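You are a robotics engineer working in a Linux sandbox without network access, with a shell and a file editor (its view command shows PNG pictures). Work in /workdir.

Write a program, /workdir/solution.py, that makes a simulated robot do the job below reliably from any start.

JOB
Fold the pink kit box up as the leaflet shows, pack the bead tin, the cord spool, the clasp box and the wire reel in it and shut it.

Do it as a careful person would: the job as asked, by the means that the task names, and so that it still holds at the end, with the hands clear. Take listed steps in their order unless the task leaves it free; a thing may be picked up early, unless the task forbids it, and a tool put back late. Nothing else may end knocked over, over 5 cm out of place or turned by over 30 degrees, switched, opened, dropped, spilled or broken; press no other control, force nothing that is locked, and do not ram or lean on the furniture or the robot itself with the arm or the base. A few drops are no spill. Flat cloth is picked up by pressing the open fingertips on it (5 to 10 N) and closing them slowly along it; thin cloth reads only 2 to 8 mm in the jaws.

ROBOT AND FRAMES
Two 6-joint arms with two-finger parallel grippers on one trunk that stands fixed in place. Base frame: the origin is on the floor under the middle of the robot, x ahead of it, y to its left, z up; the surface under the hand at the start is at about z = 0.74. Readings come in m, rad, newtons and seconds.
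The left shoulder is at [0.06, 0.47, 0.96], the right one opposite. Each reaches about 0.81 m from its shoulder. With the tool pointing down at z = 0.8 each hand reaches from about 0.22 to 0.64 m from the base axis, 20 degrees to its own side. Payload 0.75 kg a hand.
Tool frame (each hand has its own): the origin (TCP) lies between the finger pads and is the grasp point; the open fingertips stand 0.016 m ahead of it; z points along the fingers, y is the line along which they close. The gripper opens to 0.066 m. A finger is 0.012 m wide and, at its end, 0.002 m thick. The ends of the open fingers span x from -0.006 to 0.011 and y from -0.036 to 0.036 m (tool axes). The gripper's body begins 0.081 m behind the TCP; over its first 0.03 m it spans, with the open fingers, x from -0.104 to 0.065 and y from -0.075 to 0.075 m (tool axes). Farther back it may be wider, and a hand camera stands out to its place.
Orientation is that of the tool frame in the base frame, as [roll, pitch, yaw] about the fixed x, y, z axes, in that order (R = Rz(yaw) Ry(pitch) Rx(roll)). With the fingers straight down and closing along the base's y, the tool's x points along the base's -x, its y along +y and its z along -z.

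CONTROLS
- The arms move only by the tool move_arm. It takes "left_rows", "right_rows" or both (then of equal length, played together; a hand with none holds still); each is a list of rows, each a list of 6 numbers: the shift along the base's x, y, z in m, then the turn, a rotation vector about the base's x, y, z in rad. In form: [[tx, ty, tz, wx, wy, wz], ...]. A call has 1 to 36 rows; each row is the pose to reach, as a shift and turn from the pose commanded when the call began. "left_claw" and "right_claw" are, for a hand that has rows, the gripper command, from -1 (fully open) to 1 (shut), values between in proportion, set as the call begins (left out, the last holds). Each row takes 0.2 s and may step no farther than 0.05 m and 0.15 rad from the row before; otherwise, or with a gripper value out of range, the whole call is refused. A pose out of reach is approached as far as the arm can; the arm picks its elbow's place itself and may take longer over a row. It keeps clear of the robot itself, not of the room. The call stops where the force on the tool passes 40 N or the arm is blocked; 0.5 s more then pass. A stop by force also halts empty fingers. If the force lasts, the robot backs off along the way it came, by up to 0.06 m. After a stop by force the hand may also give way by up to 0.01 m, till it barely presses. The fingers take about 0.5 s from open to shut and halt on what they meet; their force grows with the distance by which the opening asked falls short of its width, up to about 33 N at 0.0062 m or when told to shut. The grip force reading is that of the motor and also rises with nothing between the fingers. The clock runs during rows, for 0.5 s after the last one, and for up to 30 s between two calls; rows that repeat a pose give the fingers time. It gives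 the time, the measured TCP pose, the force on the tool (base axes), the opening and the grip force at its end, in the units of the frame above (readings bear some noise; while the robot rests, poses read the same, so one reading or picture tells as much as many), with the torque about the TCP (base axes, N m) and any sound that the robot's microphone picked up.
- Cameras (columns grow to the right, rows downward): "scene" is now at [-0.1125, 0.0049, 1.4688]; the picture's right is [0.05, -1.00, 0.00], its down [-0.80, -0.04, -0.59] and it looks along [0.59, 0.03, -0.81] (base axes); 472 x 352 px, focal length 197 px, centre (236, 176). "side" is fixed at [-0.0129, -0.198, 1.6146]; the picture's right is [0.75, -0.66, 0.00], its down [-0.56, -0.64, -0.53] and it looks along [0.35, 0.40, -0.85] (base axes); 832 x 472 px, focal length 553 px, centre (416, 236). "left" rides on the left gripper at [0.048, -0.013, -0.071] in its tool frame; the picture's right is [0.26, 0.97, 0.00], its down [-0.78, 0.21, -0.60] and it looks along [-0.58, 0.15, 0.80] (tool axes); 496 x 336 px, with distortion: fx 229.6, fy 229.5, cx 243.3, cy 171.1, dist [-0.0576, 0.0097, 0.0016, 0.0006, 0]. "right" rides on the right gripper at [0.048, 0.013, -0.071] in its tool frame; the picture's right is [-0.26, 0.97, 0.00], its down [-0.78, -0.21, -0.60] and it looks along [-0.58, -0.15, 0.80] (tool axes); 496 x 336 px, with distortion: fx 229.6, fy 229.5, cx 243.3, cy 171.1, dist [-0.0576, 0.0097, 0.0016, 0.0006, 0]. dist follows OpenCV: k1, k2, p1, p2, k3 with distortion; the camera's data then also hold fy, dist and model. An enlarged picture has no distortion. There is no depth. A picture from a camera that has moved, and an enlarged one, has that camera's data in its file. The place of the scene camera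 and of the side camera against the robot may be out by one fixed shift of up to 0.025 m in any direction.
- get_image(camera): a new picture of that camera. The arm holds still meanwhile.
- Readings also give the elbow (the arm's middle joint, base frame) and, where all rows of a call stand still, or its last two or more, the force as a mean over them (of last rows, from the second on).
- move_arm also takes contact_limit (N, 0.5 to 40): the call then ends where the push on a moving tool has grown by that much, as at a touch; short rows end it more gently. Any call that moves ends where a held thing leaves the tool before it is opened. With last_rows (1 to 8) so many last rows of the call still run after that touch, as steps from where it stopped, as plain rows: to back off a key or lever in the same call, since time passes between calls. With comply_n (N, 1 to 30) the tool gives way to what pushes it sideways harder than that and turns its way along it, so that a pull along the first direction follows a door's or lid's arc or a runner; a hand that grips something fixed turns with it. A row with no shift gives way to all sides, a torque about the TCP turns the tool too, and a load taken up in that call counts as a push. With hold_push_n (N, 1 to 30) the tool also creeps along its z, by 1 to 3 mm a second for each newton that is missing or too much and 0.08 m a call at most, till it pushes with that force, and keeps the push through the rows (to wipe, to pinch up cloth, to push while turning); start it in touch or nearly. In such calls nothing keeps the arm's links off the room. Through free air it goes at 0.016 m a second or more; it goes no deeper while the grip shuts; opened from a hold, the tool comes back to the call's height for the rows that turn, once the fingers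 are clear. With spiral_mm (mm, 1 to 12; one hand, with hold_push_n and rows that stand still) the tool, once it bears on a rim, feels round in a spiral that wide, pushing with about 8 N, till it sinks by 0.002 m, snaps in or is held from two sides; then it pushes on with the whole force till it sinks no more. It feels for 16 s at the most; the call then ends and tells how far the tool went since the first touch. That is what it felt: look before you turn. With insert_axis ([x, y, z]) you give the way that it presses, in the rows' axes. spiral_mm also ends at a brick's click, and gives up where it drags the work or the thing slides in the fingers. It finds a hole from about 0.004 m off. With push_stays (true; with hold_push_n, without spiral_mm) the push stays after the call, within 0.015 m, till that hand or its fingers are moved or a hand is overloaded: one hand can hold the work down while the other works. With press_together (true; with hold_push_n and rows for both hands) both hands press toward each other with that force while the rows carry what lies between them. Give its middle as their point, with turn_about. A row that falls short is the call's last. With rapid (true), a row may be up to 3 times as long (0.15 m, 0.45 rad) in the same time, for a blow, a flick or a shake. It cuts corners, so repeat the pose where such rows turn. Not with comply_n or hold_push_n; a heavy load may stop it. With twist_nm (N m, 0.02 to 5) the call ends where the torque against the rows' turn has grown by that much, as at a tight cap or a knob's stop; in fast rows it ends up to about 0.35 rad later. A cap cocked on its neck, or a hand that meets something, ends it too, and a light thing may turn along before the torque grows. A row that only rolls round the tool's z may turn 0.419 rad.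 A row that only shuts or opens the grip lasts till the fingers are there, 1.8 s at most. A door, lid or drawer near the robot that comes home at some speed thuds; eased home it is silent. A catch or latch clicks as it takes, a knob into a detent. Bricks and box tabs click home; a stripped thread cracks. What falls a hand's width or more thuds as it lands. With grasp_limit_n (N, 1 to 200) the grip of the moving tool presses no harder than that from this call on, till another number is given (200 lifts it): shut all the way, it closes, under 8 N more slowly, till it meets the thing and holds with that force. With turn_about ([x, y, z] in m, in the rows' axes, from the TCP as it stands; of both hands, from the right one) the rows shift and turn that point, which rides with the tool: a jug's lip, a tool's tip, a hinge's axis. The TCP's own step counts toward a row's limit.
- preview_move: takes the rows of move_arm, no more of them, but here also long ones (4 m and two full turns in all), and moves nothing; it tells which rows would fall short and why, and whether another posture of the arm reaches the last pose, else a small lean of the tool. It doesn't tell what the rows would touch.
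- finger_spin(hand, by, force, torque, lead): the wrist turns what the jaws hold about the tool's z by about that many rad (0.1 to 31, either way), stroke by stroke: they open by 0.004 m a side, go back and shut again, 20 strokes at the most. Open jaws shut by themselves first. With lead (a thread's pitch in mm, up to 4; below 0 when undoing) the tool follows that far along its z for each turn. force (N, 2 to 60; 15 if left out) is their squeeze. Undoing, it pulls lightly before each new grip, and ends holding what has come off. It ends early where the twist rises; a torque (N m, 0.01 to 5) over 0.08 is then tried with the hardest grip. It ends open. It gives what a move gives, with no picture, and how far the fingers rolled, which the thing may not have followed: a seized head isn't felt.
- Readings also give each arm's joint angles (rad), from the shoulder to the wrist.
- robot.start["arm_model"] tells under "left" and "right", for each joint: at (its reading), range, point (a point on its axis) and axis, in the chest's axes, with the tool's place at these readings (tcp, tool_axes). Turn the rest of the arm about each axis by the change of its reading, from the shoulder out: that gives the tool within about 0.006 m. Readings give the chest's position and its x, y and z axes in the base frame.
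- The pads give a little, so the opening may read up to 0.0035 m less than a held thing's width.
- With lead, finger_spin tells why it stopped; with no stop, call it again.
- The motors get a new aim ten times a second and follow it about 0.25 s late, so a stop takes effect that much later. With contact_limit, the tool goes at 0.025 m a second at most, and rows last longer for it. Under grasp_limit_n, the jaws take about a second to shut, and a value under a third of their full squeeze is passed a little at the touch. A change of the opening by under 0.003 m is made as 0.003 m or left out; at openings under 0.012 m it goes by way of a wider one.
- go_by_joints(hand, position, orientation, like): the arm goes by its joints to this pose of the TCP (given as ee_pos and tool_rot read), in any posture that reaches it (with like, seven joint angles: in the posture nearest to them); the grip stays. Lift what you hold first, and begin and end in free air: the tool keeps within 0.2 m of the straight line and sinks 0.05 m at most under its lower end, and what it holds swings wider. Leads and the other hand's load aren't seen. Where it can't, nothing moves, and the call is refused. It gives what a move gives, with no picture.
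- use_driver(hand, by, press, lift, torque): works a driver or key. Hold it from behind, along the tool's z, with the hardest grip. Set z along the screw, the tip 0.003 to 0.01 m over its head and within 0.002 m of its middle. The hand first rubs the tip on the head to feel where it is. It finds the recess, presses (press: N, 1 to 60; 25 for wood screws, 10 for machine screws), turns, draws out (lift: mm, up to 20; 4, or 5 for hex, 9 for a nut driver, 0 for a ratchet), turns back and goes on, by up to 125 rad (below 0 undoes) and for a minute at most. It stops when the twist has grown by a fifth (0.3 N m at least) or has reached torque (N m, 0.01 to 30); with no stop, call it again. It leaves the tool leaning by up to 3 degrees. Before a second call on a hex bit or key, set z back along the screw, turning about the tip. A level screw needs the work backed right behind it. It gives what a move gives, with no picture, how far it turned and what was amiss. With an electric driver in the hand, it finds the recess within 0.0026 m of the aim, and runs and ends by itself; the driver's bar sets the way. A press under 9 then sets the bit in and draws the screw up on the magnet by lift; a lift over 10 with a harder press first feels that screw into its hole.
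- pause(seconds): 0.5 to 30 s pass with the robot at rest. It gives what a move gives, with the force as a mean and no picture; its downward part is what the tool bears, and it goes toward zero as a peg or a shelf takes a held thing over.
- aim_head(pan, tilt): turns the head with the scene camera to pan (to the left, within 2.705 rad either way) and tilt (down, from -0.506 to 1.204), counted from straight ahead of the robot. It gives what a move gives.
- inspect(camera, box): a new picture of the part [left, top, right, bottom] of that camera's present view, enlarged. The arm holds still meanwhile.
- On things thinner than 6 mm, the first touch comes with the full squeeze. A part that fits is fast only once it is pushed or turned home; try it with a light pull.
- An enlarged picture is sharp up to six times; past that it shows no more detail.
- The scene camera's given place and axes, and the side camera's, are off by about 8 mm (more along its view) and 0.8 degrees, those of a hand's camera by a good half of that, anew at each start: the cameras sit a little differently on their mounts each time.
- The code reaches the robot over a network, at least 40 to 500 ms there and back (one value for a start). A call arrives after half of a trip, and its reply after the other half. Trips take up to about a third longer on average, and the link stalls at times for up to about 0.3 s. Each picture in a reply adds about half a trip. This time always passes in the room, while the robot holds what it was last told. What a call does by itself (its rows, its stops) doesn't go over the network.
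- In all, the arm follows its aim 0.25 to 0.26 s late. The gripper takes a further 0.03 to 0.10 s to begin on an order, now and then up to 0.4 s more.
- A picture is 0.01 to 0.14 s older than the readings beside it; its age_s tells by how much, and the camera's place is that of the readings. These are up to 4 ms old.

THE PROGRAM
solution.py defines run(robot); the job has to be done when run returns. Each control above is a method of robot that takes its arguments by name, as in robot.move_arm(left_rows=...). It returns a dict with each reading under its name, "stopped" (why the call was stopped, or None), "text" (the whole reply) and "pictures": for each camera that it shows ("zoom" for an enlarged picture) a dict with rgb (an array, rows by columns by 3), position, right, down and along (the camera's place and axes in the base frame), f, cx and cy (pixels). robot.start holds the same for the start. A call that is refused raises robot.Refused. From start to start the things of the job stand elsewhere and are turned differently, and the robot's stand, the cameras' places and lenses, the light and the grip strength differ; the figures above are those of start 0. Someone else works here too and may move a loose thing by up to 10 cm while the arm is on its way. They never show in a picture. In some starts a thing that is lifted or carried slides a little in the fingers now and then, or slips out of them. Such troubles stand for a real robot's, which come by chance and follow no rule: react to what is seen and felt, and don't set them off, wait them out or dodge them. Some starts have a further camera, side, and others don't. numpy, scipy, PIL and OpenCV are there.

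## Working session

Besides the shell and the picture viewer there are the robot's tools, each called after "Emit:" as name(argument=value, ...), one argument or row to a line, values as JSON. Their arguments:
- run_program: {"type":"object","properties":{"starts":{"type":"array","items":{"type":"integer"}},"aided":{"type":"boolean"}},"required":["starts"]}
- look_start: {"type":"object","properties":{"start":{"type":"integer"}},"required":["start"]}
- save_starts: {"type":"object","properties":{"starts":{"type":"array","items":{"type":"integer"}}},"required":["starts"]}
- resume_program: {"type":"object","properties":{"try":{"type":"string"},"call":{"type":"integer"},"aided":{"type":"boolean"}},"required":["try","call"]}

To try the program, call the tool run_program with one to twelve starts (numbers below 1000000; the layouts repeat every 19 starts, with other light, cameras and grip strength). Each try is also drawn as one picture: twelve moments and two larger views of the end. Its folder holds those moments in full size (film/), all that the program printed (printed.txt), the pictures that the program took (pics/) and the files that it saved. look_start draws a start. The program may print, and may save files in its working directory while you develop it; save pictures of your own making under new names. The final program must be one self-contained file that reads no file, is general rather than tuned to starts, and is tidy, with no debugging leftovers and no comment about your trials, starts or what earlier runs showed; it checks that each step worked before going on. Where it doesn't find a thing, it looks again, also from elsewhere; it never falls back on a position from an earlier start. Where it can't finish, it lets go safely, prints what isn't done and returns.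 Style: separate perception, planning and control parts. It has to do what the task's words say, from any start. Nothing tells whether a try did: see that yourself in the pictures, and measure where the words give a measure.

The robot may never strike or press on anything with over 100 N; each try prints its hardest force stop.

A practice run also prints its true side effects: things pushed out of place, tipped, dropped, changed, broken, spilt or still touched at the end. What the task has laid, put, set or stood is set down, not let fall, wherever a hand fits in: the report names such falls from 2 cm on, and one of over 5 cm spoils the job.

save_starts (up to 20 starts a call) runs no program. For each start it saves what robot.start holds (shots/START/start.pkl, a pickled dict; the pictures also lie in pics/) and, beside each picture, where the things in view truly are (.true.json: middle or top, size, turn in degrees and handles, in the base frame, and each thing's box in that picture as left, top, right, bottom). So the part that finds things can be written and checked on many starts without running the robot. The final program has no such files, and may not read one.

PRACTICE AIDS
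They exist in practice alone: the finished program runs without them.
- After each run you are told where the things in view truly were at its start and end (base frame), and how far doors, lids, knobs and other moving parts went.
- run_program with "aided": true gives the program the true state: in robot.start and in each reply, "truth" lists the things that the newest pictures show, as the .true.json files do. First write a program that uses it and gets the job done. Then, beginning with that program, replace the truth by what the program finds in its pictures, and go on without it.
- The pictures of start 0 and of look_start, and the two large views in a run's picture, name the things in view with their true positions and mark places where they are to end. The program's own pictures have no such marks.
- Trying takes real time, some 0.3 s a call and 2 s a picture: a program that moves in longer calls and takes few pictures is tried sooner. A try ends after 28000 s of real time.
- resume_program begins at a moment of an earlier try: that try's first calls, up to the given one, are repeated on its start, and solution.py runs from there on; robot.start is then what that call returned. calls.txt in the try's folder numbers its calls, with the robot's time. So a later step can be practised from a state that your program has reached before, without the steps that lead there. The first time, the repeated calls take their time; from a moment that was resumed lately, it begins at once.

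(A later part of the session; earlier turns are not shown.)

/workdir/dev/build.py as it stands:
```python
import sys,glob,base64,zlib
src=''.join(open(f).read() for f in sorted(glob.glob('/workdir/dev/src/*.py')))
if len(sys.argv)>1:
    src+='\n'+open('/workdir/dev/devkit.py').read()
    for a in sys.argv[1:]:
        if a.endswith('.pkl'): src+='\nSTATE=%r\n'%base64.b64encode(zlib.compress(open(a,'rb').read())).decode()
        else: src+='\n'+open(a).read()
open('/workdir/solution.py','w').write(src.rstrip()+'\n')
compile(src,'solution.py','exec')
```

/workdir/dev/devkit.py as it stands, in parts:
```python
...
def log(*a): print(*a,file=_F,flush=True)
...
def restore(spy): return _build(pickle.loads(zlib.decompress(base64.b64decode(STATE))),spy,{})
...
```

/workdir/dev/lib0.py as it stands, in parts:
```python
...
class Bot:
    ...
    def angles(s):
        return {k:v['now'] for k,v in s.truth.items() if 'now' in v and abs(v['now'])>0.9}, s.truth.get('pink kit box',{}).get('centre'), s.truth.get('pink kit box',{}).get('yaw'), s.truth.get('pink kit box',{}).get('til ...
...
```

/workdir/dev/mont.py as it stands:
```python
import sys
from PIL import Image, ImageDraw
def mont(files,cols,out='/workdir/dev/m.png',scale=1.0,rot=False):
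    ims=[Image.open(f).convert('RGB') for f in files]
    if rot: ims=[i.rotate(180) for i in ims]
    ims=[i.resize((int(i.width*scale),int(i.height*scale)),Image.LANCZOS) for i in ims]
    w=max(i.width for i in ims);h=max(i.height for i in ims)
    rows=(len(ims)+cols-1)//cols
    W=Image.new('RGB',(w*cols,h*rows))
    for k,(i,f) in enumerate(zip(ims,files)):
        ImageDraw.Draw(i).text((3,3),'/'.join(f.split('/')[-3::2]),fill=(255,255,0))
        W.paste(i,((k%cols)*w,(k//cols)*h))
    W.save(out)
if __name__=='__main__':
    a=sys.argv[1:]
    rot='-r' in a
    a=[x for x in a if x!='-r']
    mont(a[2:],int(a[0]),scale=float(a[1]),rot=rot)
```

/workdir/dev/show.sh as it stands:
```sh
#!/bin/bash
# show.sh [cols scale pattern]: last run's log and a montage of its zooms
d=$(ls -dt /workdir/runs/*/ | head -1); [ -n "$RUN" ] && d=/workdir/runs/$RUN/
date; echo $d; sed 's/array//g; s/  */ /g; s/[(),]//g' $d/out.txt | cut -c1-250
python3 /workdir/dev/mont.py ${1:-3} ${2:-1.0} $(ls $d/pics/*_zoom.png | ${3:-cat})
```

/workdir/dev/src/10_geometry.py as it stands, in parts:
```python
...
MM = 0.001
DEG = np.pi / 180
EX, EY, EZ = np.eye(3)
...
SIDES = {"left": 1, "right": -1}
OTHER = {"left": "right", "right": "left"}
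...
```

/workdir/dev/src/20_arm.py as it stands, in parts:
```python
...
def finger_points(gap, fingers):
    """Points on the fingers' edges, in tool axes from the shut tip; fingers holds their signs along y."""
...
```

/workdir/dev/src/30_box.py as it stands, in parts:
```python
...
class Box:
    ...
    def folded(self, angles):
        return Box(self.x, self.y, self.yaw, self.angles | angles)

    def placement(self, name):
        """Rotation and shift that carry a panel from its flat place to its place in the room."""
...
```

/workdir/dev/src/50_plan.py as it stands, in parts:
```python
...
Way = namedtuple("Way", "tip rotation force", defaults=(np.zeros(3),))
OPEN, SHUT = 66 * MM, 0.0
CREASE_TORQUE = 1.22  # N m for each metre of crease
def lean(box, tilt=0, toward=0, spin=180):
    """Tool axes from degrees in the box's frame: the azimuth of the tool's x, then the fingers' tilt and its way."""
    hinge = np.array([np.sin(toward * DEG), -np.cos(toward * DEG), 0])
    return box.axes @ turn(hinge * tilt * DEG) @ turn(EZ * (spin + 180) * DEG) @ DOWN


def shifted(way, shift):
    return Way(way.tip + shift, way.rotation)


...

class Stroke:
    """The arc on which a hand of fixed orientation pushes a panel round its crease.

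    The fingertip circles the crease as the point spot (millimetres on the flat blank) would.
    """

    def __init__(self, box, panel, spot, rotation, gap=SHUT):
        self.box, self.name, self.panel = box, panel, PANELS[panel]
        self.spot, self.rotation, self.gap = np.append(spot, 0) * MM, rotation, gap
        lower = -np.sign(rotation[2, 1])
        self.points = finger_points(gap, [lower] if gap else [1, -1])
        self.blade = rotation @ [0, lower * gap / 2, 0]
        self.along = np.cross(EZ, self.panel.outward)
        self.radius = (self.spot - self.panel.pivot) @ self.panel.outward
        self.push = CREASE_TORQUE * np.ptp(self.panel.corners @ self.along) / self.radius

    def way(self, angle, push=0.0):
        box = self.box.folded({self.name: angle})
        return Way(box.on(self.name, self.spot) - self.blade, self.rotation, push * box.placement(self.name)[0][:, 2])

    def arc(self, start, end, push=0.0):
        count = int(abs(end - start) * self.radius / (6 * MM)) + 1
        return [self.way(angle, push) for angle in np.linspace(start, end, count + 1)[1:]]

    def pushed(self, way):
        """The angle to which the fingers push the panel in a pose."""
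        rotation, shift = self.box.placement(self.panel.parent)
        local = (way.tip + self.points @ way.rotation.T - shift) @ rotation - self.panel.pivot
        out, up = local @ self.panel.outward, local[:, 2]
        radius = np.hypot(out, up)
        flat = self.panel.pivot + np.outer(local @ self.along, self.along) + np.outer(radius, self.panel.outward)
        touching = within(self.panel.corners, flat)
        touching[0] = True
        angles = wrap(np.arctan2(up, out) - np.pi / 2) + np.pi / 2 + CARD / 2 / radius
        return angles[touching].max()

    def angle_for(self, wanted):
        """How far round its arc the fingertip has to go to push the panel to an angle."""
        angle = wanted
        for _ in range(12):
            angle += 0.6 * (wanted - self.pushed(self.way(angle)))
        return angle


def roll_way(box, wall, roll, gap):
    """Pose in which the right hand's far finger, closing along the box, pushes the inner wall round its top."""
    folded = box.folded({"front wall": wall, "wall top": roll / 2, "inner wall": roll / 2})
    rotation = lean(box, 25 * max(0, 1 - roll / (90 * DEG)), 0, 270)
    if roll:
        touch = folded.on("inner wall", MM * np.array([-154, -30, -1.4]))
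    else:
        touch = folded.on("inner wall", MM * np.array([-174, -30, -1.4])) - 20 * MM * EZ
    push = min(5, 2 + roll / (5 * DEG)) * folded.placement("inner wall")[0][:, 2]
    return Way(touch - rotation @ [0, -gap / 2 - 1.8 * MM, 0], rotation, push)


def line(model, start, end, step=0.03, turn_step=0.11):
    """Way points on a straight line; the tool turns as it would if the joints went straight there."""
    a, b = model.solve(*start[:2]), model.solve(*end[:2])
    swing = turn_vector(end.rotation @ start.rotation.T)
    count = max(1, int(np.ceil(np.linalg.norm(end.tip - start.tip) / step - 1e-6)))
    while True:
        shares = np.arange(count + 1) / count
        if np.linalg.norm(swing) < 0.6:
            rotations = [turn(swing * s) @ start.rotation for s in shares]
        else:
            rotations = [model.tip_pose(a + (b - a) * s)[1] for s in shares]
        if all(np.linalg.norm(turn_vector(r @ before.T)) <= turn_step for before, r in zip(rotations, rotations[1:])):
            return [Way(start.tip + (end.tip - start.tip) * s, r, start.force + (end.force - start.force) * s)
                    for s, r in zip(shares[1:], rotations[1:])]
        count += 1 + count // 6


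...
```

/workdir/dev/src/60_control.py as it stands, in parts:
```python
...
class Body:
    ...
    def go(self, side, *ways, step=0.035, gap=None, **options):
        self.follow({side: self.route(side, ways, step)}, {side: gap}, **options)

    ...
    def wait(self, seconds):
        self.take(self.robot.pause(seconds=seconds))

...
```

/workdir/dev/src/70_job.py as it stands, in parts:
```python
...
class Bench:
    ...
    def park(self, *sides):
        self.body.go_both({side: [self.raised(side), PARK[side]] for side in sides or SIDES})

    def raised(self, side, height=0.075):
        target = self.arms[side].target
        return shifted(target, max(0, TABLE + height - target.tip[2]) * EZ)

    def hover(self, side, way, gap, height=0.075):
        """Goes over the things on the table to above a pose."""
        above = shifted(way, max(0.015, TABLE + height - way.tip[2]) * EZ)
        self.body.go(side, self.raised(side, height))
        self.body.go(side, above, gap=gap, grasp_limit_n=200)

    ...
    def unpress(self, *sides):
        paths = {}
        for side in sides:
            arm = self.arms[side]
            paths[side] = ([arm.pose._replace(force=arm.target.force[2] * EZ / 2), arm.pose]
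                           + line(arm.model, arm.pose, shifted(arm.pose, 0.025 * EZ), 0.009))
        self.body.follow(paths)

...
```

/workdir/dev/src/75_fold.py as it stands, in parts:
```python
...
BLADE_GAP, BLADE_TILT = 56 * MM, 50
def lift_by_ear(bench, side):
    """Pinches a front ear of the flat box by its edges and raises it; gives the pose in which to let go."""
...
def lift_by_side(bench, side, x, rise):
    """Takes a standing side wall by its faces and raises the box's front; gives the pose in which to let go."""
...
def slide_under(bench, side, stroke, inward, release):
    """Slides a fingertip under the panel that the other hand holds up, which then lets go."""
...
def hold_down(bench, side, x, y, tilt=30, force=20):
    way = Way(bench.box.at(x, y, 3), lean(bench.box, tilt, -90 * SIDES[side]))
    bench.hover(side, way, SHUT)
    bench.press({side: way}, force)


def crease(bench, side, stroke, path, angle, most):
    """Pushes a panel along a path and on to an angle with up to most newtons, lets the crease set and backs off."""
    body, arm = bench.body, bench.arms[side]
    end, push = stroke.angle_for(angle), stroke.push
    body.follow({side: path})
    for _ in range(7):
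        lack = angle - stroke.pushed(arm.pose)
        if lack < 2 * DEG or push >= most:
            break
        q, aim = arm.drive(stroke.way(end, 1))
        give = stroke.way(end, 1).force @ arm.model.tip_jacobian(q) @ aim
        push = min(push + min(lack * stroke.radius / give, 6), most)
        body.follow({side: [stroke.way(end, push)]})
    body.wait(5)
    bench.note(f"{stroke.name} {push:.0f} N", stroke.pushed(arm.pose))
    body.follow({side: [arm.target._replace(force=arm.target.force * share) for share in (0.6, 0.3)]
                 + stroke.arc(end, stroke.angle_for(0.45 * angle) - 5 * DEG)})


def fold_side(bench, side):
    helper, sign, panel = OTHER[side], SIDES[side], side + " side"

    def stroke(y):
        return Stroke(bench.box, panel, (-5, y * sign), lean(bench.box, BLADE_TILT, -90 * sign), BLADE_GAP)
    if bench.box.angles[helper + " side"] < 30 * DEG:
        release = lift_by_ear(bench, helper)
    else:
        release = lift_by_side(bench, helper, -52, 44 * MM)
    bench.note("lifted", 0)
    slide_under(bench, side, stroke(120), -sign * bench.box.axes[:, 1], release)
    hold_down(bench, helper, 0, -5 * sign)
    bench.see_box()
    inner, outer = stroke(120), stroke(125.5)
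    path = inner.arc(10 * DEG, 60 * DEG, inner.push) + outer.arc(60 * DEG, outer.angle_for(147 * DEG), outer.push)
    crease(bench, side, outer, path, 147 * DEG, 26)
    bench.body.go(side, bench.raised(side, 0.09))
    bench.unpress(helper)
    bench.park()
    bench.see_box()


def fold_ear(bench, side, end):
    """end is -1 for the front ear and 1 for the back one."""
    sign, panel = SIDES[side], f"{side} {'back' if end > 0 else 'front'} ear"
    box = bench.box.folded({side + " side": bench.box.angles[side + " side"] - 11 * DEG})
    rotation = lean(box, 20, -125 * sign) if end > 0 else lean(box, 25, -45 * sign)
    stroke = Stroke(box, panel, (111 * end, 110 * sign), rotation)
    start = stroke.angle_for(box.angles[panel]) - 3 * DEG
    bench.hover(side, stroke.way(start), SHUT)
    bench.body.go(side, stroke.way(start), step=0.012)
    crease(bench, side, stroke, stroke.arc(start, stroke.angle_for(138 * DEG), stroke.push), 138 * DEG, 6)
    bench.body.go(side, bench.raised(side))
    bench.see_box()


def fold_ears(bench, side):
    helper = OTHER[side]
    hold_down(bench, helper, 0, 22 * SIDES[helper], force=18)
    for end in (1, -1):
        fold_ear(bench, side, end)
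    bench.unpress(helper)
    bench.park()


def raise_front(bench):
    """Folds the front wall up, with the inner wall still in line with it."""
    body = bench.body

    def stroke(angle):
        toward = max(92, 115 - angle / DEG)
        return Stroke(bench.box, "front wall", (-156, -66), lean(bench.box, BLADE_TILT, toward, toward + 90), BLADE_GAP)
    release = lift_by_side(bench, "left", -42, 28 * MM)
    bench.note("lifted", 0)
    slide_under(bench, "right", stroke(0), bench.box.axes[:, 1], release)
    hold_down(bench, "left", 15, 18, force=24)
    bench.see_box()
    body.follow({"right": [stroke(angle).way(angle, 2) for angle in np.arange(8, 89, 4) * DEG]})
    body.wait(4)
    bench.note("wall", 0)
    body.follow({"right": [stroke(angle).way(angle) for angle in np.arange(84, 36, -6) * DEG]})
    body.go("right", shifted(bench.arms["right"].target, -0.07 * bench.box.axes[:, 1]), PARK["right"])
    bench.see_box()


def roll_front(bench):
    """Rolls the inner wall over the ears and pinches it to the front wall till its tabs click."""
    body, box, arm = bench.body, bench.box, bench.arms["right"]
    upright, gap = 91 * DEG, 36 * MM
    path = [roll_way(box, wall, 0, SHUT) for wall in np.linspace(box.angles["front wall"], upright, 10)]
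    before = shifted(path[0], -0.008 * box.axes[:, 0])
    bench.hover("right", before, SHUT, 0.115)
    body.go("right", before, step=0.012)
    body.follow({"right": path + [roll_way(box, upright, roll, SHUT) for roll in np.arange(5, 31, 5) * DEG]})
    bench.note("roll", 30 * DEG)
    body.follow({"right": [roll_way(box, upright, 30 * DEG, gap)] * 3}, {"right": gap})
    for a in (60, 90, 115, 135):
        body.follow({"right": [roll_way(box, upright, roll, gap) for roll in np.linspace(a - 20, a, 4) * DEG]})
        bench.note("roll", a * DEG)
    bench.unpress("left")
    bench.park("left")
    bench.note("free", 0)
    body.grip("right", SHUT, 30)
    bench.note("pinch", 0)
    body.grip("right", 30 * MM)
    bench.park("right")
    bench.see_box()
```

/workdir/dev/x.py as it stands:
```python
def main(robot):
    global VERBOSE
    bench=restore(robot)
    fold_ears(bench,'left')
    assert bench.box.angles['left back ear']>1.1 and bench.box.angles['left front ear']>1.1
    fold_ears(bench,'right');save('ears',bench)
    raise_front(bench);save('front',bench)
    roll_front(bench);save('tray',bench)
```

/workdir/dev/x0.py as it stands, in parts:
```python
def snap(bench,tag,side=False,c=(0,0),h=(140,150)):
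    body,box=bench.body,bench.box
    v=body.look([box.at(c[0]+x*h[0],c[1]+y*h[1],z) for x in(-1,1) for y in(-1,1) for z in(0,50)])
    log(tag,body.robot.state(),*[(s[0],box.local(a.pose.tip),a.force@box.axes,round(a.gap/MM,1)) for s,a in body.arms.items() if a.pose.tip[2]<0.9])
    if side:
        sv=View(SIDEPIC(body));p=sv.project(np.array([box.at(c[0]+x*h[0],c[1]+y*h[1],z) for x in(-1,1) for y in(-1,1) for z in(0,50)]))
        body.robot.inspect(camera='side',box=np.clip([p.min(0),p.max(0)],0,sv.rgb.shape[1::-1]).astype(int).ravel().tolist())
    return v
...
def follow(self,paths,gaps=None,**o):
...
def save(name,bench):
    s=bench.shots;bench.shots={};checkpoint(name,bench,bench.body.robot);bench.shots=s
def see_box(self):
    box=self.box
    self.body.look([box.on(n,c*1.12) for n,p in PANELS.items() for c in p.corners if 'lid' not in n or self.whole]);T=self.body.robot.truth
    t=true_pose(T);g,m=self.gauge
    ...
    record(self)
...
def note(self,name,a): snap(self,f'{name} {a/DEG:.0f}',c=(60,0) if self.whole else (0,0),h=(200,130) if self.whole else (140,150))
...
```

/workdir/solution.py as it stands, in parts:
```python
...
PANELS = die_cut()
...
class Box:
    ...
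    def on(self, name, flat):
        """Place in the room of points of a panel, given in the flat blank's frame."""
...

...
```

View /workdir/dev/m.png

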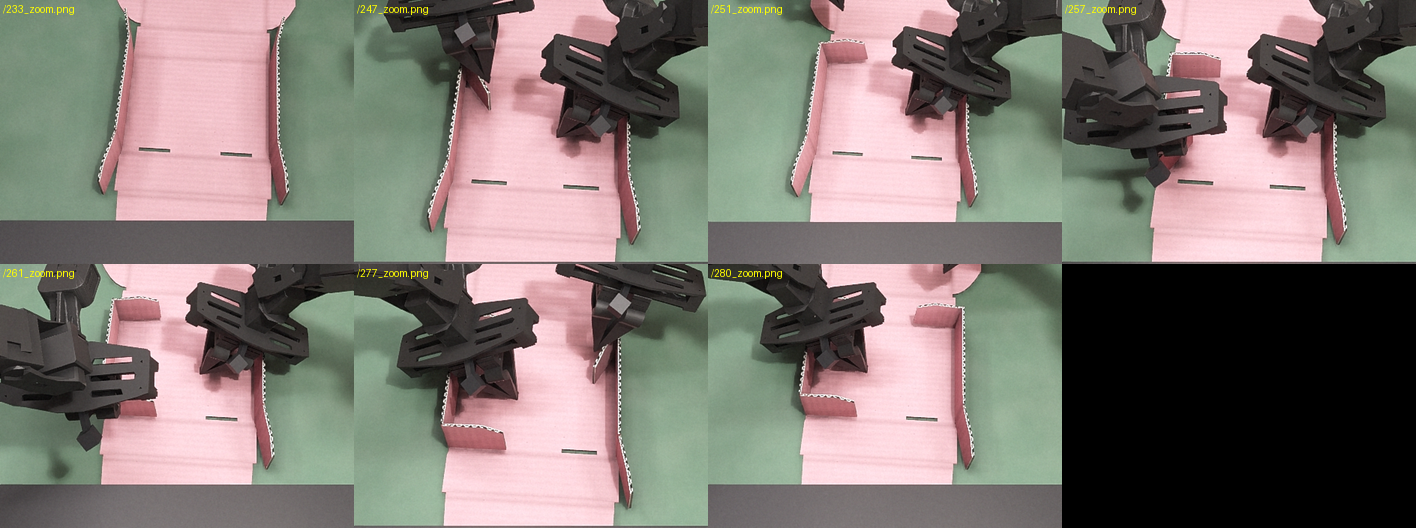

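```bash
cd /workdir && python3 - <<'E'
import re
p='dev/src/50_plan.py';s=open(p).read()
a=s.index('class Stroke:');b=s.index('    def pushed(self, way):')
s=s[:a]+'''class Stroke:
    """The arc on which a fingertip pushes a panel round its crease.

    Each key holds an angle of the crease, the spot on the flat blank that the fingertip follows there
    (millimetres) and the hand's lean (degrees). Of open fingers, the lower one pushes.
    """

    def __init__(self, box, panel, keys, gap=SHUT):
        self.box, self.name, self.panel = box, panel, PANELS[panel]
        self.keys, self.gap = np.array(keys, float), gap
        lower = -np.sign(lean(box, *self.keys[0, 3:])[2, 1])
        self.points = finger_points(gap, [lower] if gap else [1, -1])
        self.blade = EY * lower * gap / 2
        self.along = np.cross(EZ, self.panel.outward)
        self.radius = (np.append(self.keys[-1, 1:3], 0) * MM - self.panel.pivot) @ self.panel.outward
        self.push = CREASE_TORQUE * np.ptp(self.panel.corners @ self.along) / self.radius

    def way(self, angle, push=0.0):
        x, y, *hand = (np.interp(angle / DEG, self.keys[:, 0], column) for column in self.keys[:, 1:].T)
        box, rotation = self.box.folded({self.name: angle}), lean(self.box, *hand)
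        return Way(box.on(self.name, [x * MM, y * MM, 0]) - rotation @ self.blade, rotation,
                   push * box.placement(self.name)[0][:, 2])

    def arc(self, start, end, push=0.0):
        count = int(abs(end - start) * self.radius / (6 * MM)) + 1
        return [self.way(angle, push) for angle in np.linspace(start, end, count + 1)[1:]]

'''+s[b:]
open(p,'w').write(s)
p='dev/src/75_fold.py';s=open(p).read()
a=s.index('def fold_side(');b=s.index('def fold_ears(')
s=s[:a]+'''def fold_side(bench, side):
    helper, sign = OTHER[side], SIDES[side]

    def planned():
        return Stroke(bench.box, side + " side", [(angle, -5, y * sign, BLADE_TILT, -90 * sign)
                                                  for angle, y in ((55, 120), (70, 125.5))], BLADE_GAP)
    if bench.box.angles[helper + " side"] < 30 * DEG:
        release = lift_by_ear(bench, helper)
    else:
        release = lift_by_side(bench, helper, -52, 44 * MM)
    bench.note("lifted", 0)
    slide_under(bench, side, planned(), -sign * bench.box.axes[:, 1], release)
    hold_down(bench, helper, 0, -5 * sign)
    bench.see_box()
    stroke = planned()
    crease(bench, side, stroke, 10 * DEG, 147 * DEG, 26)
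    bench.body.go(side, bench.raised(side, 0.09))
    bench.unpress(helper)
    bench.park()
    bench.see_box()


def fold_ear(bench, side, end):
    """end is -1 for the front ear and 1 for the back one."""
    sign, panel = SIDES[side], f"{side} {'back' if end > 0 else 'front'} ear"
    box = bench.box.folded({side + " side": bench.box.angles[side + " side"] - 11 * DEG})
    leans = [(0, 20, -125)] if end > 0 else [(10, 14, -70), (75, 23, -25)]
    stroke = Stroke(box, panel, [(angle, 111 * end, 110 * sign, tilt, toward * sign) for angle, tilt, toward in leans])
    start = stroke.angle_for(box.angles[panel]) - 3 * DEG
    bench.hover(side, stroke.way(start), SHUT)
    bench.body.go(side, stroke.way(start), step=0.012)
    crease(bench, side, stroke, start, 138 * DEG, 6)
    bench.body.go(side, bench.raised(side))
    bench.see_box()


'''+s[b:]
s=s.replace('''def crease(bench, side, stroke, path, angle, most):
    """Pushes a panel along a path and on to an angle with up to most newtons, lets the crease set and backs off."""''','''def crease(bench, side, stroke, start, angle, most):
    """Pushes a panel round to an angle with up to most newtons, lets the crease set and backs off."""''')
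s=s.replace('''    body.follow({side: path})
    for _ in range(7):''','''    body.follow({side: stroke.arc(start, end, push)})
    for _ in range(7):''')
a=s.index('    def stroke(angle):');b=s.index('    body.go("right", shifted(bench.arms["right"].target, -0.07')
s=s[:a]+'''    def planned():
        return Stroke(bench.box, "front wall", [(angle, -156, -66, BLADE_TILT, toward, toward + 90)
                                                for angle, toward in ((0, 115), (23, 92))], BLADE_GAP)
    release = lift_by_side(bench, "left", -42, 28 * MM)
    bench.note("lifted", 0)
    slide_under(bench, "right", planned(), bench.box.axes[:, 1], release)
    hold_down(bench, "left", 15, 18, force=24)
    bench.see_box()
    stroke = planned()
    body.follow({"right": stroke.arc(4 * DEG, 88 * DEG, 2)})
    body.wait(4)
    bench.note("wall", 0)
    body.follow({"right": stroke.arc(88 * DEG, 40 * DEG)})
'''+s[b:]
open(p,'w').write(s)
E
python3 dev/build.py dev/x0.py dev/x.py runs/032_start7/ck_sides.pkl
```

```text
(no output)
```

Emit:
resume_program(
  try="032_start7",
  call=193,
  aided=true,
)

```text
start 7: the program ran to its end; ended at 558 s after 91 calls; force stops 1, the hardest at 45 N; side effects: kit board was pushed out of place; kit box is still touched; kit box inner is still touched; picture: runs/034_start7/film.png
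truly, at the start (base frame, m): pink kit box middle [0.348, 0.189, 0.741], turned -125.0 degrees; bead tin middle [0.381, -0.132, 0.759], turned -5.0 degrees; pink kit box inside top [0.349, 0.188, 0.743], turned -125.0 degrees; cord spool middle [0.302, -0.125, 0.759], turned -5.0 degrees; clasp box middle [0.294, -0.204, 0.759], turned -5.0 degrees; wire reel middle [0.374, -0.212, 0.758], turned -5.0 degrees; pink kit box right side middle [0.284, 0.099, 0.741], turned to 0.0 degrees (shut 90.0, open 0.0); pink kit box right back ear middle [0.361, 0.044, 0.741], turned to 0.0 degrees (shut 90.0, open 0.0); pink kit box back wall middle [0.425, 0.134, 0.741], turned to -0.0 degrees (shut 90.0, open 0.0); goods board middle [0.338, -0.168, 0.745], turned -5.0 degrees; pink kit box right front ear middle [0.204, 0.155, 0.741], turned to -0.0 degrees (shut 90.0, open 0.0); pink kit box front wall middle [0.27, 0.244, 0.741], turned to -0.0 degrees (shut 90.0, open 0.0); pink kit box right lid wing middle [0.443, -0.002, 0.741], turned to 0.0 degrees (shut 90.0, open 0.0); pink kit box wall top middle [0.248, 0.259, 0.741], turned to -0.0 degrees (shut 90.0, open 0.0); pink kit box lid middle [0.499, 0.081, 0.741], turned to 0.0 degrees (shut 90.0, open 0.0); pink kit box left side middle [0.411, 0.278, 0.741], turned to 0.0 degrees (shut 90.0, open 0.0)
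truly, at the end (base frame, m): pink kit box middle [0.383, 0.018, 0.742], turned -94.0 degrees; bead tin middle [0.367, -0.331, 0.759], turned -5.0 degrees; pink kit box inside top [0.384, 0.018, 0.743], turned -94.0 degrees; cord spool middle [0.287, -0.324, 0.759], turned -5.0 degrees; clasp box middle [0.28, -0.404, 0.759], turned -5.0 degrees; wire reel middle [0.36, -0.41, 0.758], turned -5.0 degrees; pink kit box inner wall middle [0.322, 0.022, 0.816], turned to 12.5 degrees (shut 90.0, open 0.0); pink kit box wall top middle [0.312, 0.023, 0.792], turned to 12.6 degrees (shut 90.0, open 0.0); pink kit box front wall middle [0.311, 0.023, 0.765], turned to 89.9 degrees (shut 90.0, open 0.0); pink kit box left side middle [0.388, 0.108, 0.765], turned to 82.7 degrees (shut 90.0, open 0.0); pink kit box left back ear middle [0.458, 0.077, 0.768], turned to 83.0 degrees (shut 90.0, open 0.0); pink kit box right front ear middle [0.311, -0.038, 0.769], turned to 90.2 degrees (shut 90.0, open 0.0); pink kit box back wall middle [0.478, 0.012, 0.742], turned to 0.0 degrees (shut 90.0, open 0.0); pink kit box left front ear middle [0.318, 0.083, 0.769], turned to 90.2 degrees (shut 90.0, open 0.0); pink kit box right back ear middle [0.446, -0.049, 0.768], turned to 91.3 degrees (shut 90.0, open 0.0); pink kit box right side middle [0.377, -0.071, 0.765], turned to 82.4 degrees (shut 90.0, open 0.0)
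truly, parts that move: pink kit box right side turns from 90 (shut) to 0 (open) degrees: 0 at the start, 0 to 94.8 on the way, 82.4 at the end; pink kit box right back ear turns from 90 (shut) to 0 (open) degrees: 0 at the start, -11.8 to 155.4 on the way, 91.3 at the end; pink kit box back wall turns from 90 (shut) to 0 (open) degrees: -0 at the start, -0 to 2.1 on the way, 0 at the end; pink kit box right front ear turns from 90 (shut) to 0 (open) degrees: -0 at the start, -11.8 to 153.1 on the way, 90.2 at the end; pink kit box front wall turns from 90 (shut) to 0 (open) degrees: -0 at the start, -0 to 92.3 on the way, 89.9 at the end; pink kit box right lid wing turns from 90 (shut) to 0 (open) degrees: 0 at the start, 0 to 0.4 on the way, 0.3 at the end; pink kit box wall top turns from 90 (shut) to 0 (open) degrees: -0 at the start, -0 to 12.6 on the way, 12.6 at the end; pink kit box lid turns from 90 (shut) to 0 (open) degrees: 0 at the start, 0 to 0 on the way, -0 at the end
EXC
```

```bash
cd /workdir && dev/show.sh 4 0.75 "tail -n 12"
```

```text
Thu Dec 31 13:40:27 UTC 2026
/workdir/runs/034_start7/
left back ear 4 N 137 [206 t399] lbe=142 lfe=-12 ls=88 rbe=-12 rfe=-12 rs=83 [0.37 0.004 0.741] -4.0 tilt 0 'l' [42.8 55.2 36.3] [ 0.2 -1.4 1.2] 0.0 'r' [ -0.4 -22.2 2.2] [ 1.7 0.7 15.3] 0.0
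box [209 t404] lbe=83 ls=82 rbe=-12 rfe=-12 rs=83 [0.37 0.004 0.741] -4.0 tilt 0
left front ear 1 N 140 [215 t420] lbe=83 lfe=149 ls=89 rbe=-12 rfe=-12 rs=83 [0.37 0.004 0.741] -4.0 tilt 0 'l' [-41.7 61.3 34.2] [-2.4 2.1 1.6] 0.0 'r' [ -0.5 -21.9 2.2] [ 1.5 1.4 15.3] 0.0
box [218 t425] lbe=83 lfe=88 ls=82 rbe=-12 rfe=-12 rs=83 [0.37 0.004 0.741] -4.0 tilt 0
right back ear 3 N 141 [233 t456] lbe=83 lfe=88 ls=82 rbe=155 rfe=-12 rs=94 [0.37 0.004 0.741] -4.0 tilt 0 'l' [-0.3 21.2 3.5] [ 2.9 -3.6 13.9] 0.0 'r' [ 43.1 -58.8 34.2] [ 5.7 3.9 -0.4] 0.0
box [236 t461] lbe=83 lfe=88 ls=82 rbe=92 rs=84 [0.37 0.004 0.741] -4.0 tilt 0
right front ear 1 N 143 [242 t477] lbe=83 lfe=88 ls=82 rbe=92 rfe=153 rs=91 [0.37 0.005 0.741] -4.0 tilt 0 'l' [-0.3 20.3 3.5] [ 0.6 0.8 15.5] 0.0 'r' [-41.3 -61.7 32.9] [0.7 2.8 2.6] 0.0
box [245 t482] lbe=83 lfe=88 ls=82 rbe=92 rfe=90 rs=83 [0.37 0.005 0.741] -4.0 tilt 0
CHECKPOINT ears call 247
lifted 0 [253 t497] lbe=83 lfe=88 ls=76 rbe=91 rfe=90 rs=83 [0.372 0.005 0.763] -4.0 tilt 6 'l' [-38.1 91.7 51.9] [-0.8 1.  -1.9] 1.9
 !! clearance 5 right cube deck call 256
 !! clearance 3 right cube deck call 257
 !! clearance 2 right cube deck call 258
 !! clearance 3 right cube deck call 259
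 !! clearance 3 right cube deck call 260
 !! clearance 3 right cube deck call 261
 !! clearance 2 right cube deck call 262
 !! clearance 2 right cube deck call 263
 !! clearance 2 right cube deck call 264
 !! clearance 3 right cube deck call 265
 !! clearance 2 right cube deck call 266
box [267 t519] fw=10 iw=1 lbe=83 lfe=88 ls=83 rbe=91 rfe=90 rs=83 wt=2 [0.373 0.013 0.741] -6.0 tilt 0
 !! clearance -1 right cube deck call 268
wall 0 [270 t529] fw=91 iw=6 lbe=83 lfe=92 ls=83 rbe=91 rfe=92 rs=83 wt=8 [0.373 0.013 0.741] -6.0 tilt 0 'l' [14.2 11.3 3.4] [ 0.5 -0.1 19.7] 0.0 'r' [-74.  -50.6 104.1] [-5.  -6.  0.5] 57.0
box [273 t539] fw=50 iw=1 lbe=83 lfe=88 ls=83 rbe=91 rfe=90 rs=83 wt=1 [0.373 0.013 0.741] -6.0 tilt 0
CHECKPOINT front call 273
roll 30 [278 t550] fw=92 iw=9 lbe=83 lfe=105 ls=83 rbe=91 rfe=104 rs=82 wt=12 [0.373 0.013 0.741] -6.0 tilt 0 'l' [14.  11.  3.4] [ 0.2 -2.2 19.3] 0.0 'r' [-60.7 -28.8 80.7] [-7.5 -8.1 4.4] 0.0
roll 60 [281 t554] fw=92 iw=8 lbe=83 lfe=108 ls=83 rbe=91 rfe=108 rs=82 wt=12 [0.381 0.016 0.741] -3.0 tilt 0 'l' [19.7 15.5 3.3] [ 2.2 -1.2 18.3] 0.0 'r' [-73.  -25.2 70.5] [-9.5 -8.8 9. ] 35.2
roll 90 [283 t556] fw=92 iw=10 lbe=83 lfe=104 ls=83 rbe=91 rfe=103 rs=82 wt=12 [0.381 0.017 0.741] -3.0 tilt 0 'l' [20.2 16.2 3.1] [ 2.3 1.  19.1] 0.0 'r' [-71.1 -24.1 72.2] [-14.  -22.9 24.4] 34.6
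 !! clearance 6 right rail left rail call 284
 >> 284 stopped in row 4 right hand: the force on the tool passed its limit at 45 N the readings are from after the stop; the commanded pose is now the measured one
Traceback most recent call last:
 File "solution.py" line 1119 in run
 try: mainSpyrobot
 ~~~~^^^^^^^^^^^^
 File "solution.py" line 1221 in main
 roll_frontbench;save'tray'bench
 ~~~~~~~~~~^^^^^^^
 File "solution.py" line 1064 in roll_front
 body.follow{"right": [roll_waybox upright roll gap for roll in np.linspacea - 20 a 4 * DEG]}
 ~~~~~~~~~~~^^^^^^^^^^^^^^^^^^^^^^^^^^^^^^^^^^^^^^^^^^^^^^^^^^^^^^^^^^^^^^^^^^^^^^^^^^^^^^^^^^^^^^^^^^^^
 File "solution.py" line 1177 in follow
 _followselfpathsgaps**o
 ~~~~~~~^^^^^^^^^^^^^^^^^^^^^
 File "solution.py" line 700 in follow
 raise Failedf"a move was cut short: {reply['stopped'] or 'out of reach'}"
<run_path>.Failed: a move was cut short: stopped in row 4 right hand: the force on the tool passed its limit at 45 N the readings are from after the stop; the commanded pose is now the measured one
```

View /workdir/dev/m.png

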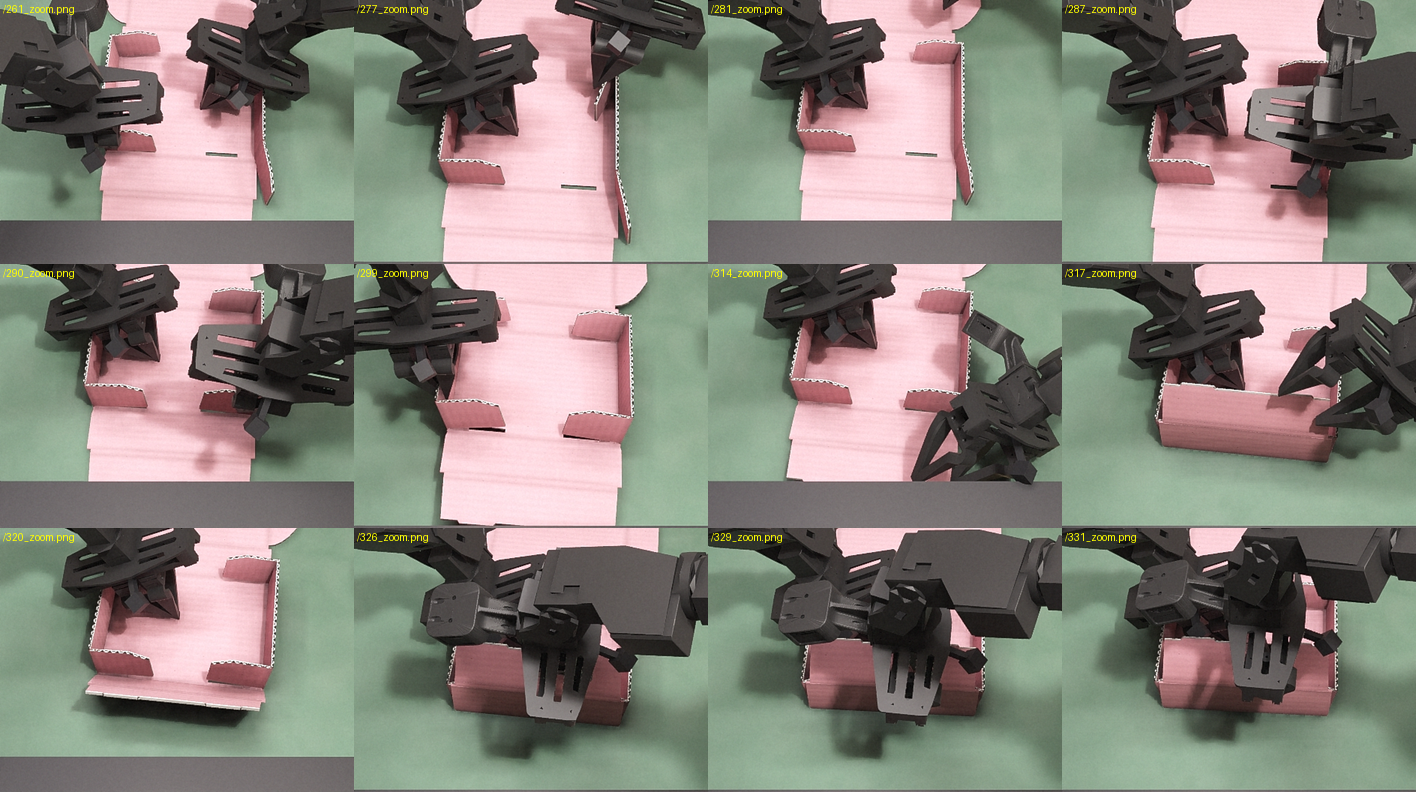

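```bash
cd /workdir && python3 - <<'E'
p='dev/src/50_plan.py';s=open(p).read()
a=s.index('def roll_way(');b=s.index('def line(')
s=s[:a]+'''def roll_way(box, wall, roll, gap):
    """Pose in which the right hand's far finger, closing along the box, pushes the inner wall round its top."""
    top = min(roll, 90 * DEG)
    folded = box.folded({"front wall": wall, "wall top": top, "inner wall": roll - top})
    rotation = lean(box, 25 * (1 - top / (90 * DEG)), 0, 270)
    if roll:
        touch = folded.on("inner wall", MM * np.array([-162, -30, -1.4]))
    else:
        touch = folded.on("inner wall", MM * np.array([-174, -30, -1.4])) - 12 * MM * EZ
    push = np.interp(roll / DEG, (0, 15, 35, 50), (2, 6, 6, 3)) * folded.placement("inner wall")[0][:, 2]
    return Way(touch - rotation @ [0, -gap / 2 - 1.8 * MM, 0], rotation, push)


'''+s[b:]
open(p,'w').write(s)
p='dev/src/75_fold.py';s=open(p).read()
s=s.replace('''np.arange(5, 31, 5) * DEG]})
    bench.note("roll", 30 * DEG)
    body.follow({"right": [roll_way(box, upright, 30 * DEG, gap)] * 3}, {"right": gap})
    for a in (60, 90, 115, 135):''','''np.arange(5, 51, 5) * DEG]})
    bench.note("roll", 50 * DEG)
    body.follow({"right": [roll_way(box, upright, 50 * DEG, gap)] * 3}, {"right": gap})
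    for a in (75, 100, 120, 140):''')
open(p,'w').write(s)
open('dev/x.py','w').write('''def main(robot):
    bench=restore(robot)
    roll_front(bench);save('tray',bench)
''')
E
python3 dev/build.py dev/x0.py dev/x.py runs/034_start7/ck_front.pkl
```

```text
(no output)
```

Emit:
resume_program(
  try="034_start7",
  call=273,
  aided=true,
)

```text
start 7: the program ran to its end; ended at 559 s after 11 calls; force stops 1, the hardest at 47 N; side effects: kit board was pushed out of place; kit box is still touched; kit box inner is still touched; picture: runs/035_start7/film.png
truly, at the start (base frame, m): pink kit box middle [0.348, 0.189, 0.741], turned -125.0 degrees; bead tin middle [0.381, -0.132, 0.759], turned -5.0 degrees; pink kit box inside top [0.349, 0.188, 0.743], turned -125.0 degrees; cord spool middle [0.302, -0.125, 0.759], turned -5.0 degrees; clasp box middle [0.294, -0.204, 0.759], turned -5.0 degrees; wire reel middle [0.374, -0.212, 0.758], turned -5.0 degrees; pink kit box right side middle [0.284, 0.099, 0.741], turned to 0.0 degrees (shut 90.0, open 0.0); pink kit box right back ear middle [0.361, 0.044, 0.741], turned to 0.0 degrees (shut 90.0, open 0.0); pink kit box back wall middle [0.425, 0.134, 0.741], turned to -0.0 degrees (shut 90.0, open 0.0); goods board middle [0.338, -0.168, 0.745], turned -5.0 degrees; pink kit box right front ear middle [0.204, 0.155, 0.741], turned to -0.0 degrees (shut 90.0, open 0.0); pink kit box front wall middle [0.27, 0.244, 0.741], turned to -0.0 degrees (shut 90.0, open 0.0); pink kit box right lid wing middle [0.443, -0.002, 0.741], turned to 0.0 degrees (shut 90.0, open 0.0); pink kit box wall top middle [0.248, 0.259, 0.741], turned to -0.0 degrees (shut 90.0, open 0.0); pink kit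 box lid middle [0.499, 0.081, 0.741], turned to 0.0 degrees (shut 90.0, open 0.0); pink kit box left side middle [0.411, 0.278, 0.741], turned to 0.0 degrees (shut 90.0, open 0.0)
truly, at the end (base frame, m): pink kit box middle [0.385, 0.019, 0.742], turned -92.0 degrees; bead tin middle [0.367, -0.331, 0.759], turned -5.0 degrees; pink kit box inside top [0.387, 0.019, 0.743], turned -92.0 degrees; cord spool middle [0.287, -0.324, 0.759], turned -5.0 degrees; clasp box middle [0.28, -0.404, 0.759], turned -5.0 degrees; wire reel middle [0.36, -0.41, 0.758], turned -5.0 degrees; pink kit box inner wall middle [0.325, 0.021, 0.816], turned to 12.2 degrees (shut 90.0, open 0.0); pink kit box wall top middle [0.314, 0.022, 0.792], turned to 12.4 degrees (shut 90.0, open 0.0); pink kit box front wall middle [0.314, 0.022, 0.765], turned to 90.3 degrees (shut 90.0, open 0.0); pink kit box left side middle [0.389, 0.109, 0.765], turned to 81.7 degrees (shut 90.0, open 0.0); pink kit box left back ear middle [0.459, 0.08, 0.768], turned to 83.0 degrees (shut 90.0, open 0.0); pink kit box right front ear middle [0.315, -0.039, 0.769], turned to 90.8 degrees (shut 90.0, open 0.0); pink kit box back wall middle [0.48, 0.015, 0.742], turned to 0.0 degrees (shut 90.0, open 0.0); pink kit box left front ear middle [0.32, 0.083, 0.769], turned to 90.9 degrees (shut 90.0, open 0.0); pink kit box right back ear middle [0.45, -0.047, 0.768], turned to 91.3 degrees (shut 90.0, open 0.0); pink kit box right side middle [0.381, -0.071, 0.765], turned to 82.1 degrees (shut 90.0, open 0.0)
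truly, parts that move: pink kit box right side turns from 90 (shut) to 0 (open) degrees: 0 at the start, 0 to 94.8 on the way, 82.1 at the end; pink kit box right back ear turns from 90 (shut) to 0 (open) degrees: 0 at the start, -11.8 to 155.4 on the way, 91.3 at the end; pink kit box back wall turns from 90 (shut) to 0 (open) degrees: -0 at the start, -0 to 2.1 on the way, 0 at the end; pink kit box right front ear turns from 90 (shut) to 0 (open) degrees: -0 at the start, -11.8 to 153.1 on the way, 90.8 at the end; pink kit box front wall turns from 90 (shut) to 0 (open) degrees: -0 at the start, -0 to 93.2 on the way, 90.3 at the end; pink kit box right lid wing turns from 90 (shut) to 0 (open) degrees: 0 at the start, 0 to 0.4 on the way, 0.3 at the end; pink kit box wall top turns from 90 (shut) to 0 (open) degrees: -0 at the start, -0 to 12.4 on the way, 12.4 at the end; pink kit box lid turns from 90 (shut) to 0 (open) degrees: 0 at the start, 0 to 0 on the way, -0 at the end
EXC
```

```bash
cd /workdir && dev/show.sh 4 0.75 "tail -n 8"
```

```text
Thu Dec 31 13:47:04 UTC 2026
/workdir/runs/035_start7/
roll 50 [278 t551] fw=92 iw=9 lbe=83 lfe=103 ls=83 rbe=91 rfe=102 rs=82 wt=12 [0.373 0.014 0.741] -6.0 tilt 0 'l' [14.  11.1 3.5] [ 2.  -2.4 18.7] 0.0 'r' [-60.9 -21.7 79.8] [-11.3 -7.7 7.7] 0.0
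roll 75 [281 t555] fw=93 iw=7 lbe=83 lfe=119 ls=82 rbe=91 rfe=118 rs=82 wt=12 [0.384 0.017 0.741] -2.0 tilt 0 'l' [21.9 17.3 3.4] [ 3.  -1.3 18.1] 0.0 'r' [-71.7 -18.3 66.8] [-10.  -7.3 10. ] 34.9
 !! clearance 6 right finger-1 left rail call 282
roll 100 [283 t557] fw=92 iw=10 lbe=83 lfe=106 ls=82 rbe=91 rfe=108 rs=82 wt=12 [0.384 0.017 0.741] -2.0 tilt 0 'l' [22.3 17.7 3.2] [ 1.5 0.8 18.3] 0.0 'r' [-70.2 -17.8 67.5] [ -9.8 -11.  32.6] 34.2
 !! clearance 3 right rail left rail call 284
 >> 284 stopped in row 4 right hand: the force on the tool passed its limit at 47 N the readings are from after the stop; the commanded pose is now the measured one
Traceback most recent call last:
 File "solution.py" line 1120 in run
 try: mainSpyrobot
 ~~~~^^^^^^^^^^^^
 File "solution.py" line 1217 in main
 roll_frontbench;save'tray'bench
 ~~~~~~~~~~^^^^^^^
 File "solution.py" line 1065 in roll_front
 body.follow{"right": [roll_waybox upright roll gap for roll in np.linspacea - 20 a 4 * DEG]}
 ~~~~~~~~~~~^^^^^^^^^^^^^^^^^^^^^^^^^^^^^^^^^^^^^^^^^^^^^^^^^^^^^^^^^^^^^^^^^^^^^^^^^^^^^^^^^^^^^^^^^^^^
 File "solution.py" line 1178 in follow
 _followselfpathsgaps**o
 ~~~~~~~^^^^^^^^^^^^^^^^^^^^^
 File "solution.py" line 701 in follow
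 raise Failedf"a move was cut short: {reply['stopped'] or 'out of reach'}"
<run_path>.Failed: a move was cut short: stopped in row 4 right hand: the force on the tool passed its limit at 47 N the readings are from after the stop; the commanded pose is now the measured one
```

View /workdir/dev/m.png

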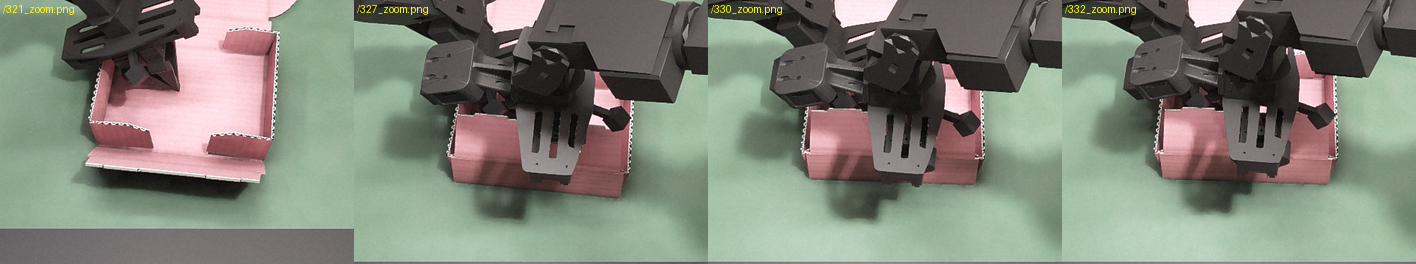

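```bash
cd /workdir && cat > dev/x.py <<'E'
def main(robot):
    bench=restore(robot)
    body, box, arm = bench.body, bench.box, bench.arms["right"]
    upright=91*DEG
    path = [roll_way(box, wall, 0, SHUT) for wall in np.linspace(box.angles["front wall"], upright, 10)]
    path=[w._replace(tip=w.tip+0.004*EZ-0.01*box.axes[:,1]) for w in path]
    before = shifted(path[0], -0.008 * box.axes[:, 0])
    bench.hover("right", before, SHUT, 0.115)
    body.go("right", before, step=0.012)
    body.follow({"right": path})
    w=path[-1]
    for dx,f in((0,2),(6,3),(12,4),(16,5),(18,6),(20,7),(22,8),(24,9),(26,10),(28,11)):
        body.follow({'right':[Way(w.tip+dx*MM*box.axes[:,0]-0.15*dx*MM*EZ,w.rotation,f*box.axes[:,0])]})
        snap(bench,f'dx {dx} f {f}',side=f in(4,8,11),c=(-50,0),h=(100,120))
        T=robot.truth;log('    ',[T[k]['now'] for k in('front wall','wall top','inner wall')])
        if T['wall top']['now']>40: break
    log(T['wall top']);log(T['inner wall'])
E
python3 dev/build.py dev/x0.py dev/x.py runs/034_start7/ck_front.pkl
```

```text
(no output)
```

Emit:
resume_program(
  try="034_start7",
  call=273,
  aided=true,
)

```text
start 7: the program ran to its end; ended at 565 s after 28 calls; force stops 0; side effects: kit board was pushed out of place; kit box is still touched; kit box inner is still touched; picture: runs/036_start7/film.png
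truly, at the start (base frame, m): pink kit box middle [0.348, 0.189, 0.741], turned -125.0 degrees; bead tin middle [0.381, -0.132, 0.759], turned -5.0 degrees; pink kit box inside top [0.349, 0.188, 0.743], turned -125.0 degrees; cord spool middle [0.302, -0.125, 0.759], turned -5.0 degrees; clasp box middle [0.294, -0.204, 0.759], turned -5.0 degrees; wire reel middle [0.374, -0.212, 0.758], turned -5.0 degrees; pink kit box right side middle [0.284, 0.099, 0.741], turned to 0.0 degrees (shut 90.0, open 0.0); pink kit box right back ear middle [0.361, 0.044, 0.741], turned to 0.0 degrees (shut 90.0, open 0.0); pink kit box back wall middle [0.425, 0.134, 0.741], turned to -0.0 degrees (shut 90.0, open 0.0); goods board middle [0.338, -0.168, 0.745], turned -5.0 degrees; pink kit box right front ear middle [0.204, 0.155, 0.741], turned to -0.0 degrees (shut 90.0, open 0.0); pink kit box front wall middle [0.27, 0.244, 0.741], turned to -0.0 degrees (shut 90.0, open 0.0); pink kit box right lid wing middle [0.443, -0.002, 0.741], turned to 0.0 degrees (shut 90.0, open 0.0); pink kit box wall top middle [0.248, 0.259, 0.741], turned to -0.0 degrees (shut 90.0, open 0.0); pink kit box lid middle [0.499, 0.081, 0.741], turned to 0.0 degrees (shut 90.0, open 0.0); pink kit box left side middle [0.411, 0.278, 0.741], turned to 0.0 degrees (shut 90.0, open 0.0)
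truly, at the end (base frame, m): pink kit box middle [0.38, 0.017, 0.741], turned -93.0 degrees; bead tin middle [0.367, -0.331, 0.759], turned -5.0 degrees; pink kit box inside top [0.382, 0.016, 0.743], turned -93.0 degrees; cord spool middle [0.287, -0.324, 0.759], turned -5.0 degrees; clasp box middle [0.28, -0.404, 0.759], turned -5.0 degrees; wire reel middle [0.36, -0.41, 0.758], turned -5.0 degrees; pink kit box inner wall middle [0.322, 0.02, 0.816], turned to 10.1 degrees (shut 90.0, open 0.0); pink kit box wall top middle [0.311, 0.021, 0.792], turned to 12.1 degrees (shut 90.0, open 0.0); pink kit box left back ear middle [0.455, 0.076, 0.768], turned to 83.0 degrees (shut 90.0, open 0.0); pink kit box left side middle [0.386, 0.106, 0.765], turned to 82.5 degrees (shut 90.0, open 0.0); pink kit box back wall middle [0.475, 0.011, 0.742], turned to 0.0 degrees (shut 90.0, open 0.0); pink kit box right front ear middle [0.316, -0.042, 0.769], turned to 105.3 degrees (shut 90.0, open 0.0); pink kit box left front ear middle [0.324, 0.082, 0.768], turned to 106.2 degrees (shut 90.0, open 0.0); pink kit box front wall middle [0.31, 0.021, 0.765], turned to 92.1 degrees (shut 90.0, open 0.0); pink kit box right back ear middle [0.444, -0.051, 0.768], turned to 91.4 degrees (shut 90.0, open 0.0); pink kit box right side middle [0.375, -0.073, 0.765], turned to 82.2 degrees (shut 90.0, open 0.0)
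truly, parts that move: pink kit box right side turns from 90 (shut) to 0 (open) degrees: 0 at the start, 0 to 82.8 on the way, 82.2 at the end; pink kit box right back ear turns from 90 (shut) to 0 (open) degrees: 0 at the start, 0 to 91.4 on the way, 91.4 at the end; pink kit box back wall turns from 90 (shut) to 0 (open) degrees: -0 at the start, -0 to -0 on the way, 0 at the end; pink kit box right front ear turns from 90 (shut) to 0 (open) degrees: -0 at the start, -0 to 105.3 on the way, 105.3 at the end; pink kit box front wall turns from 90 (shut) to 0 (open) degrees: -0 at the start, -0 to 92.1 on the way, 92.1 at the end; pink kit box right lid wing turns from 90 (shut) to 0 (open) degrees: 0 at the start, 0 to 0 on the way, 0 at the end; pink kit box wall top turns from 90 (shut) to 0 (open) degrees: -0 at the start, -0 to 12.2 on the way, 12.1 at the end; pink kit box lid turns from 90 (shut) to 0 (open) degrees: 0 at the start, 0 to 0 on the way, 0 at the end
```

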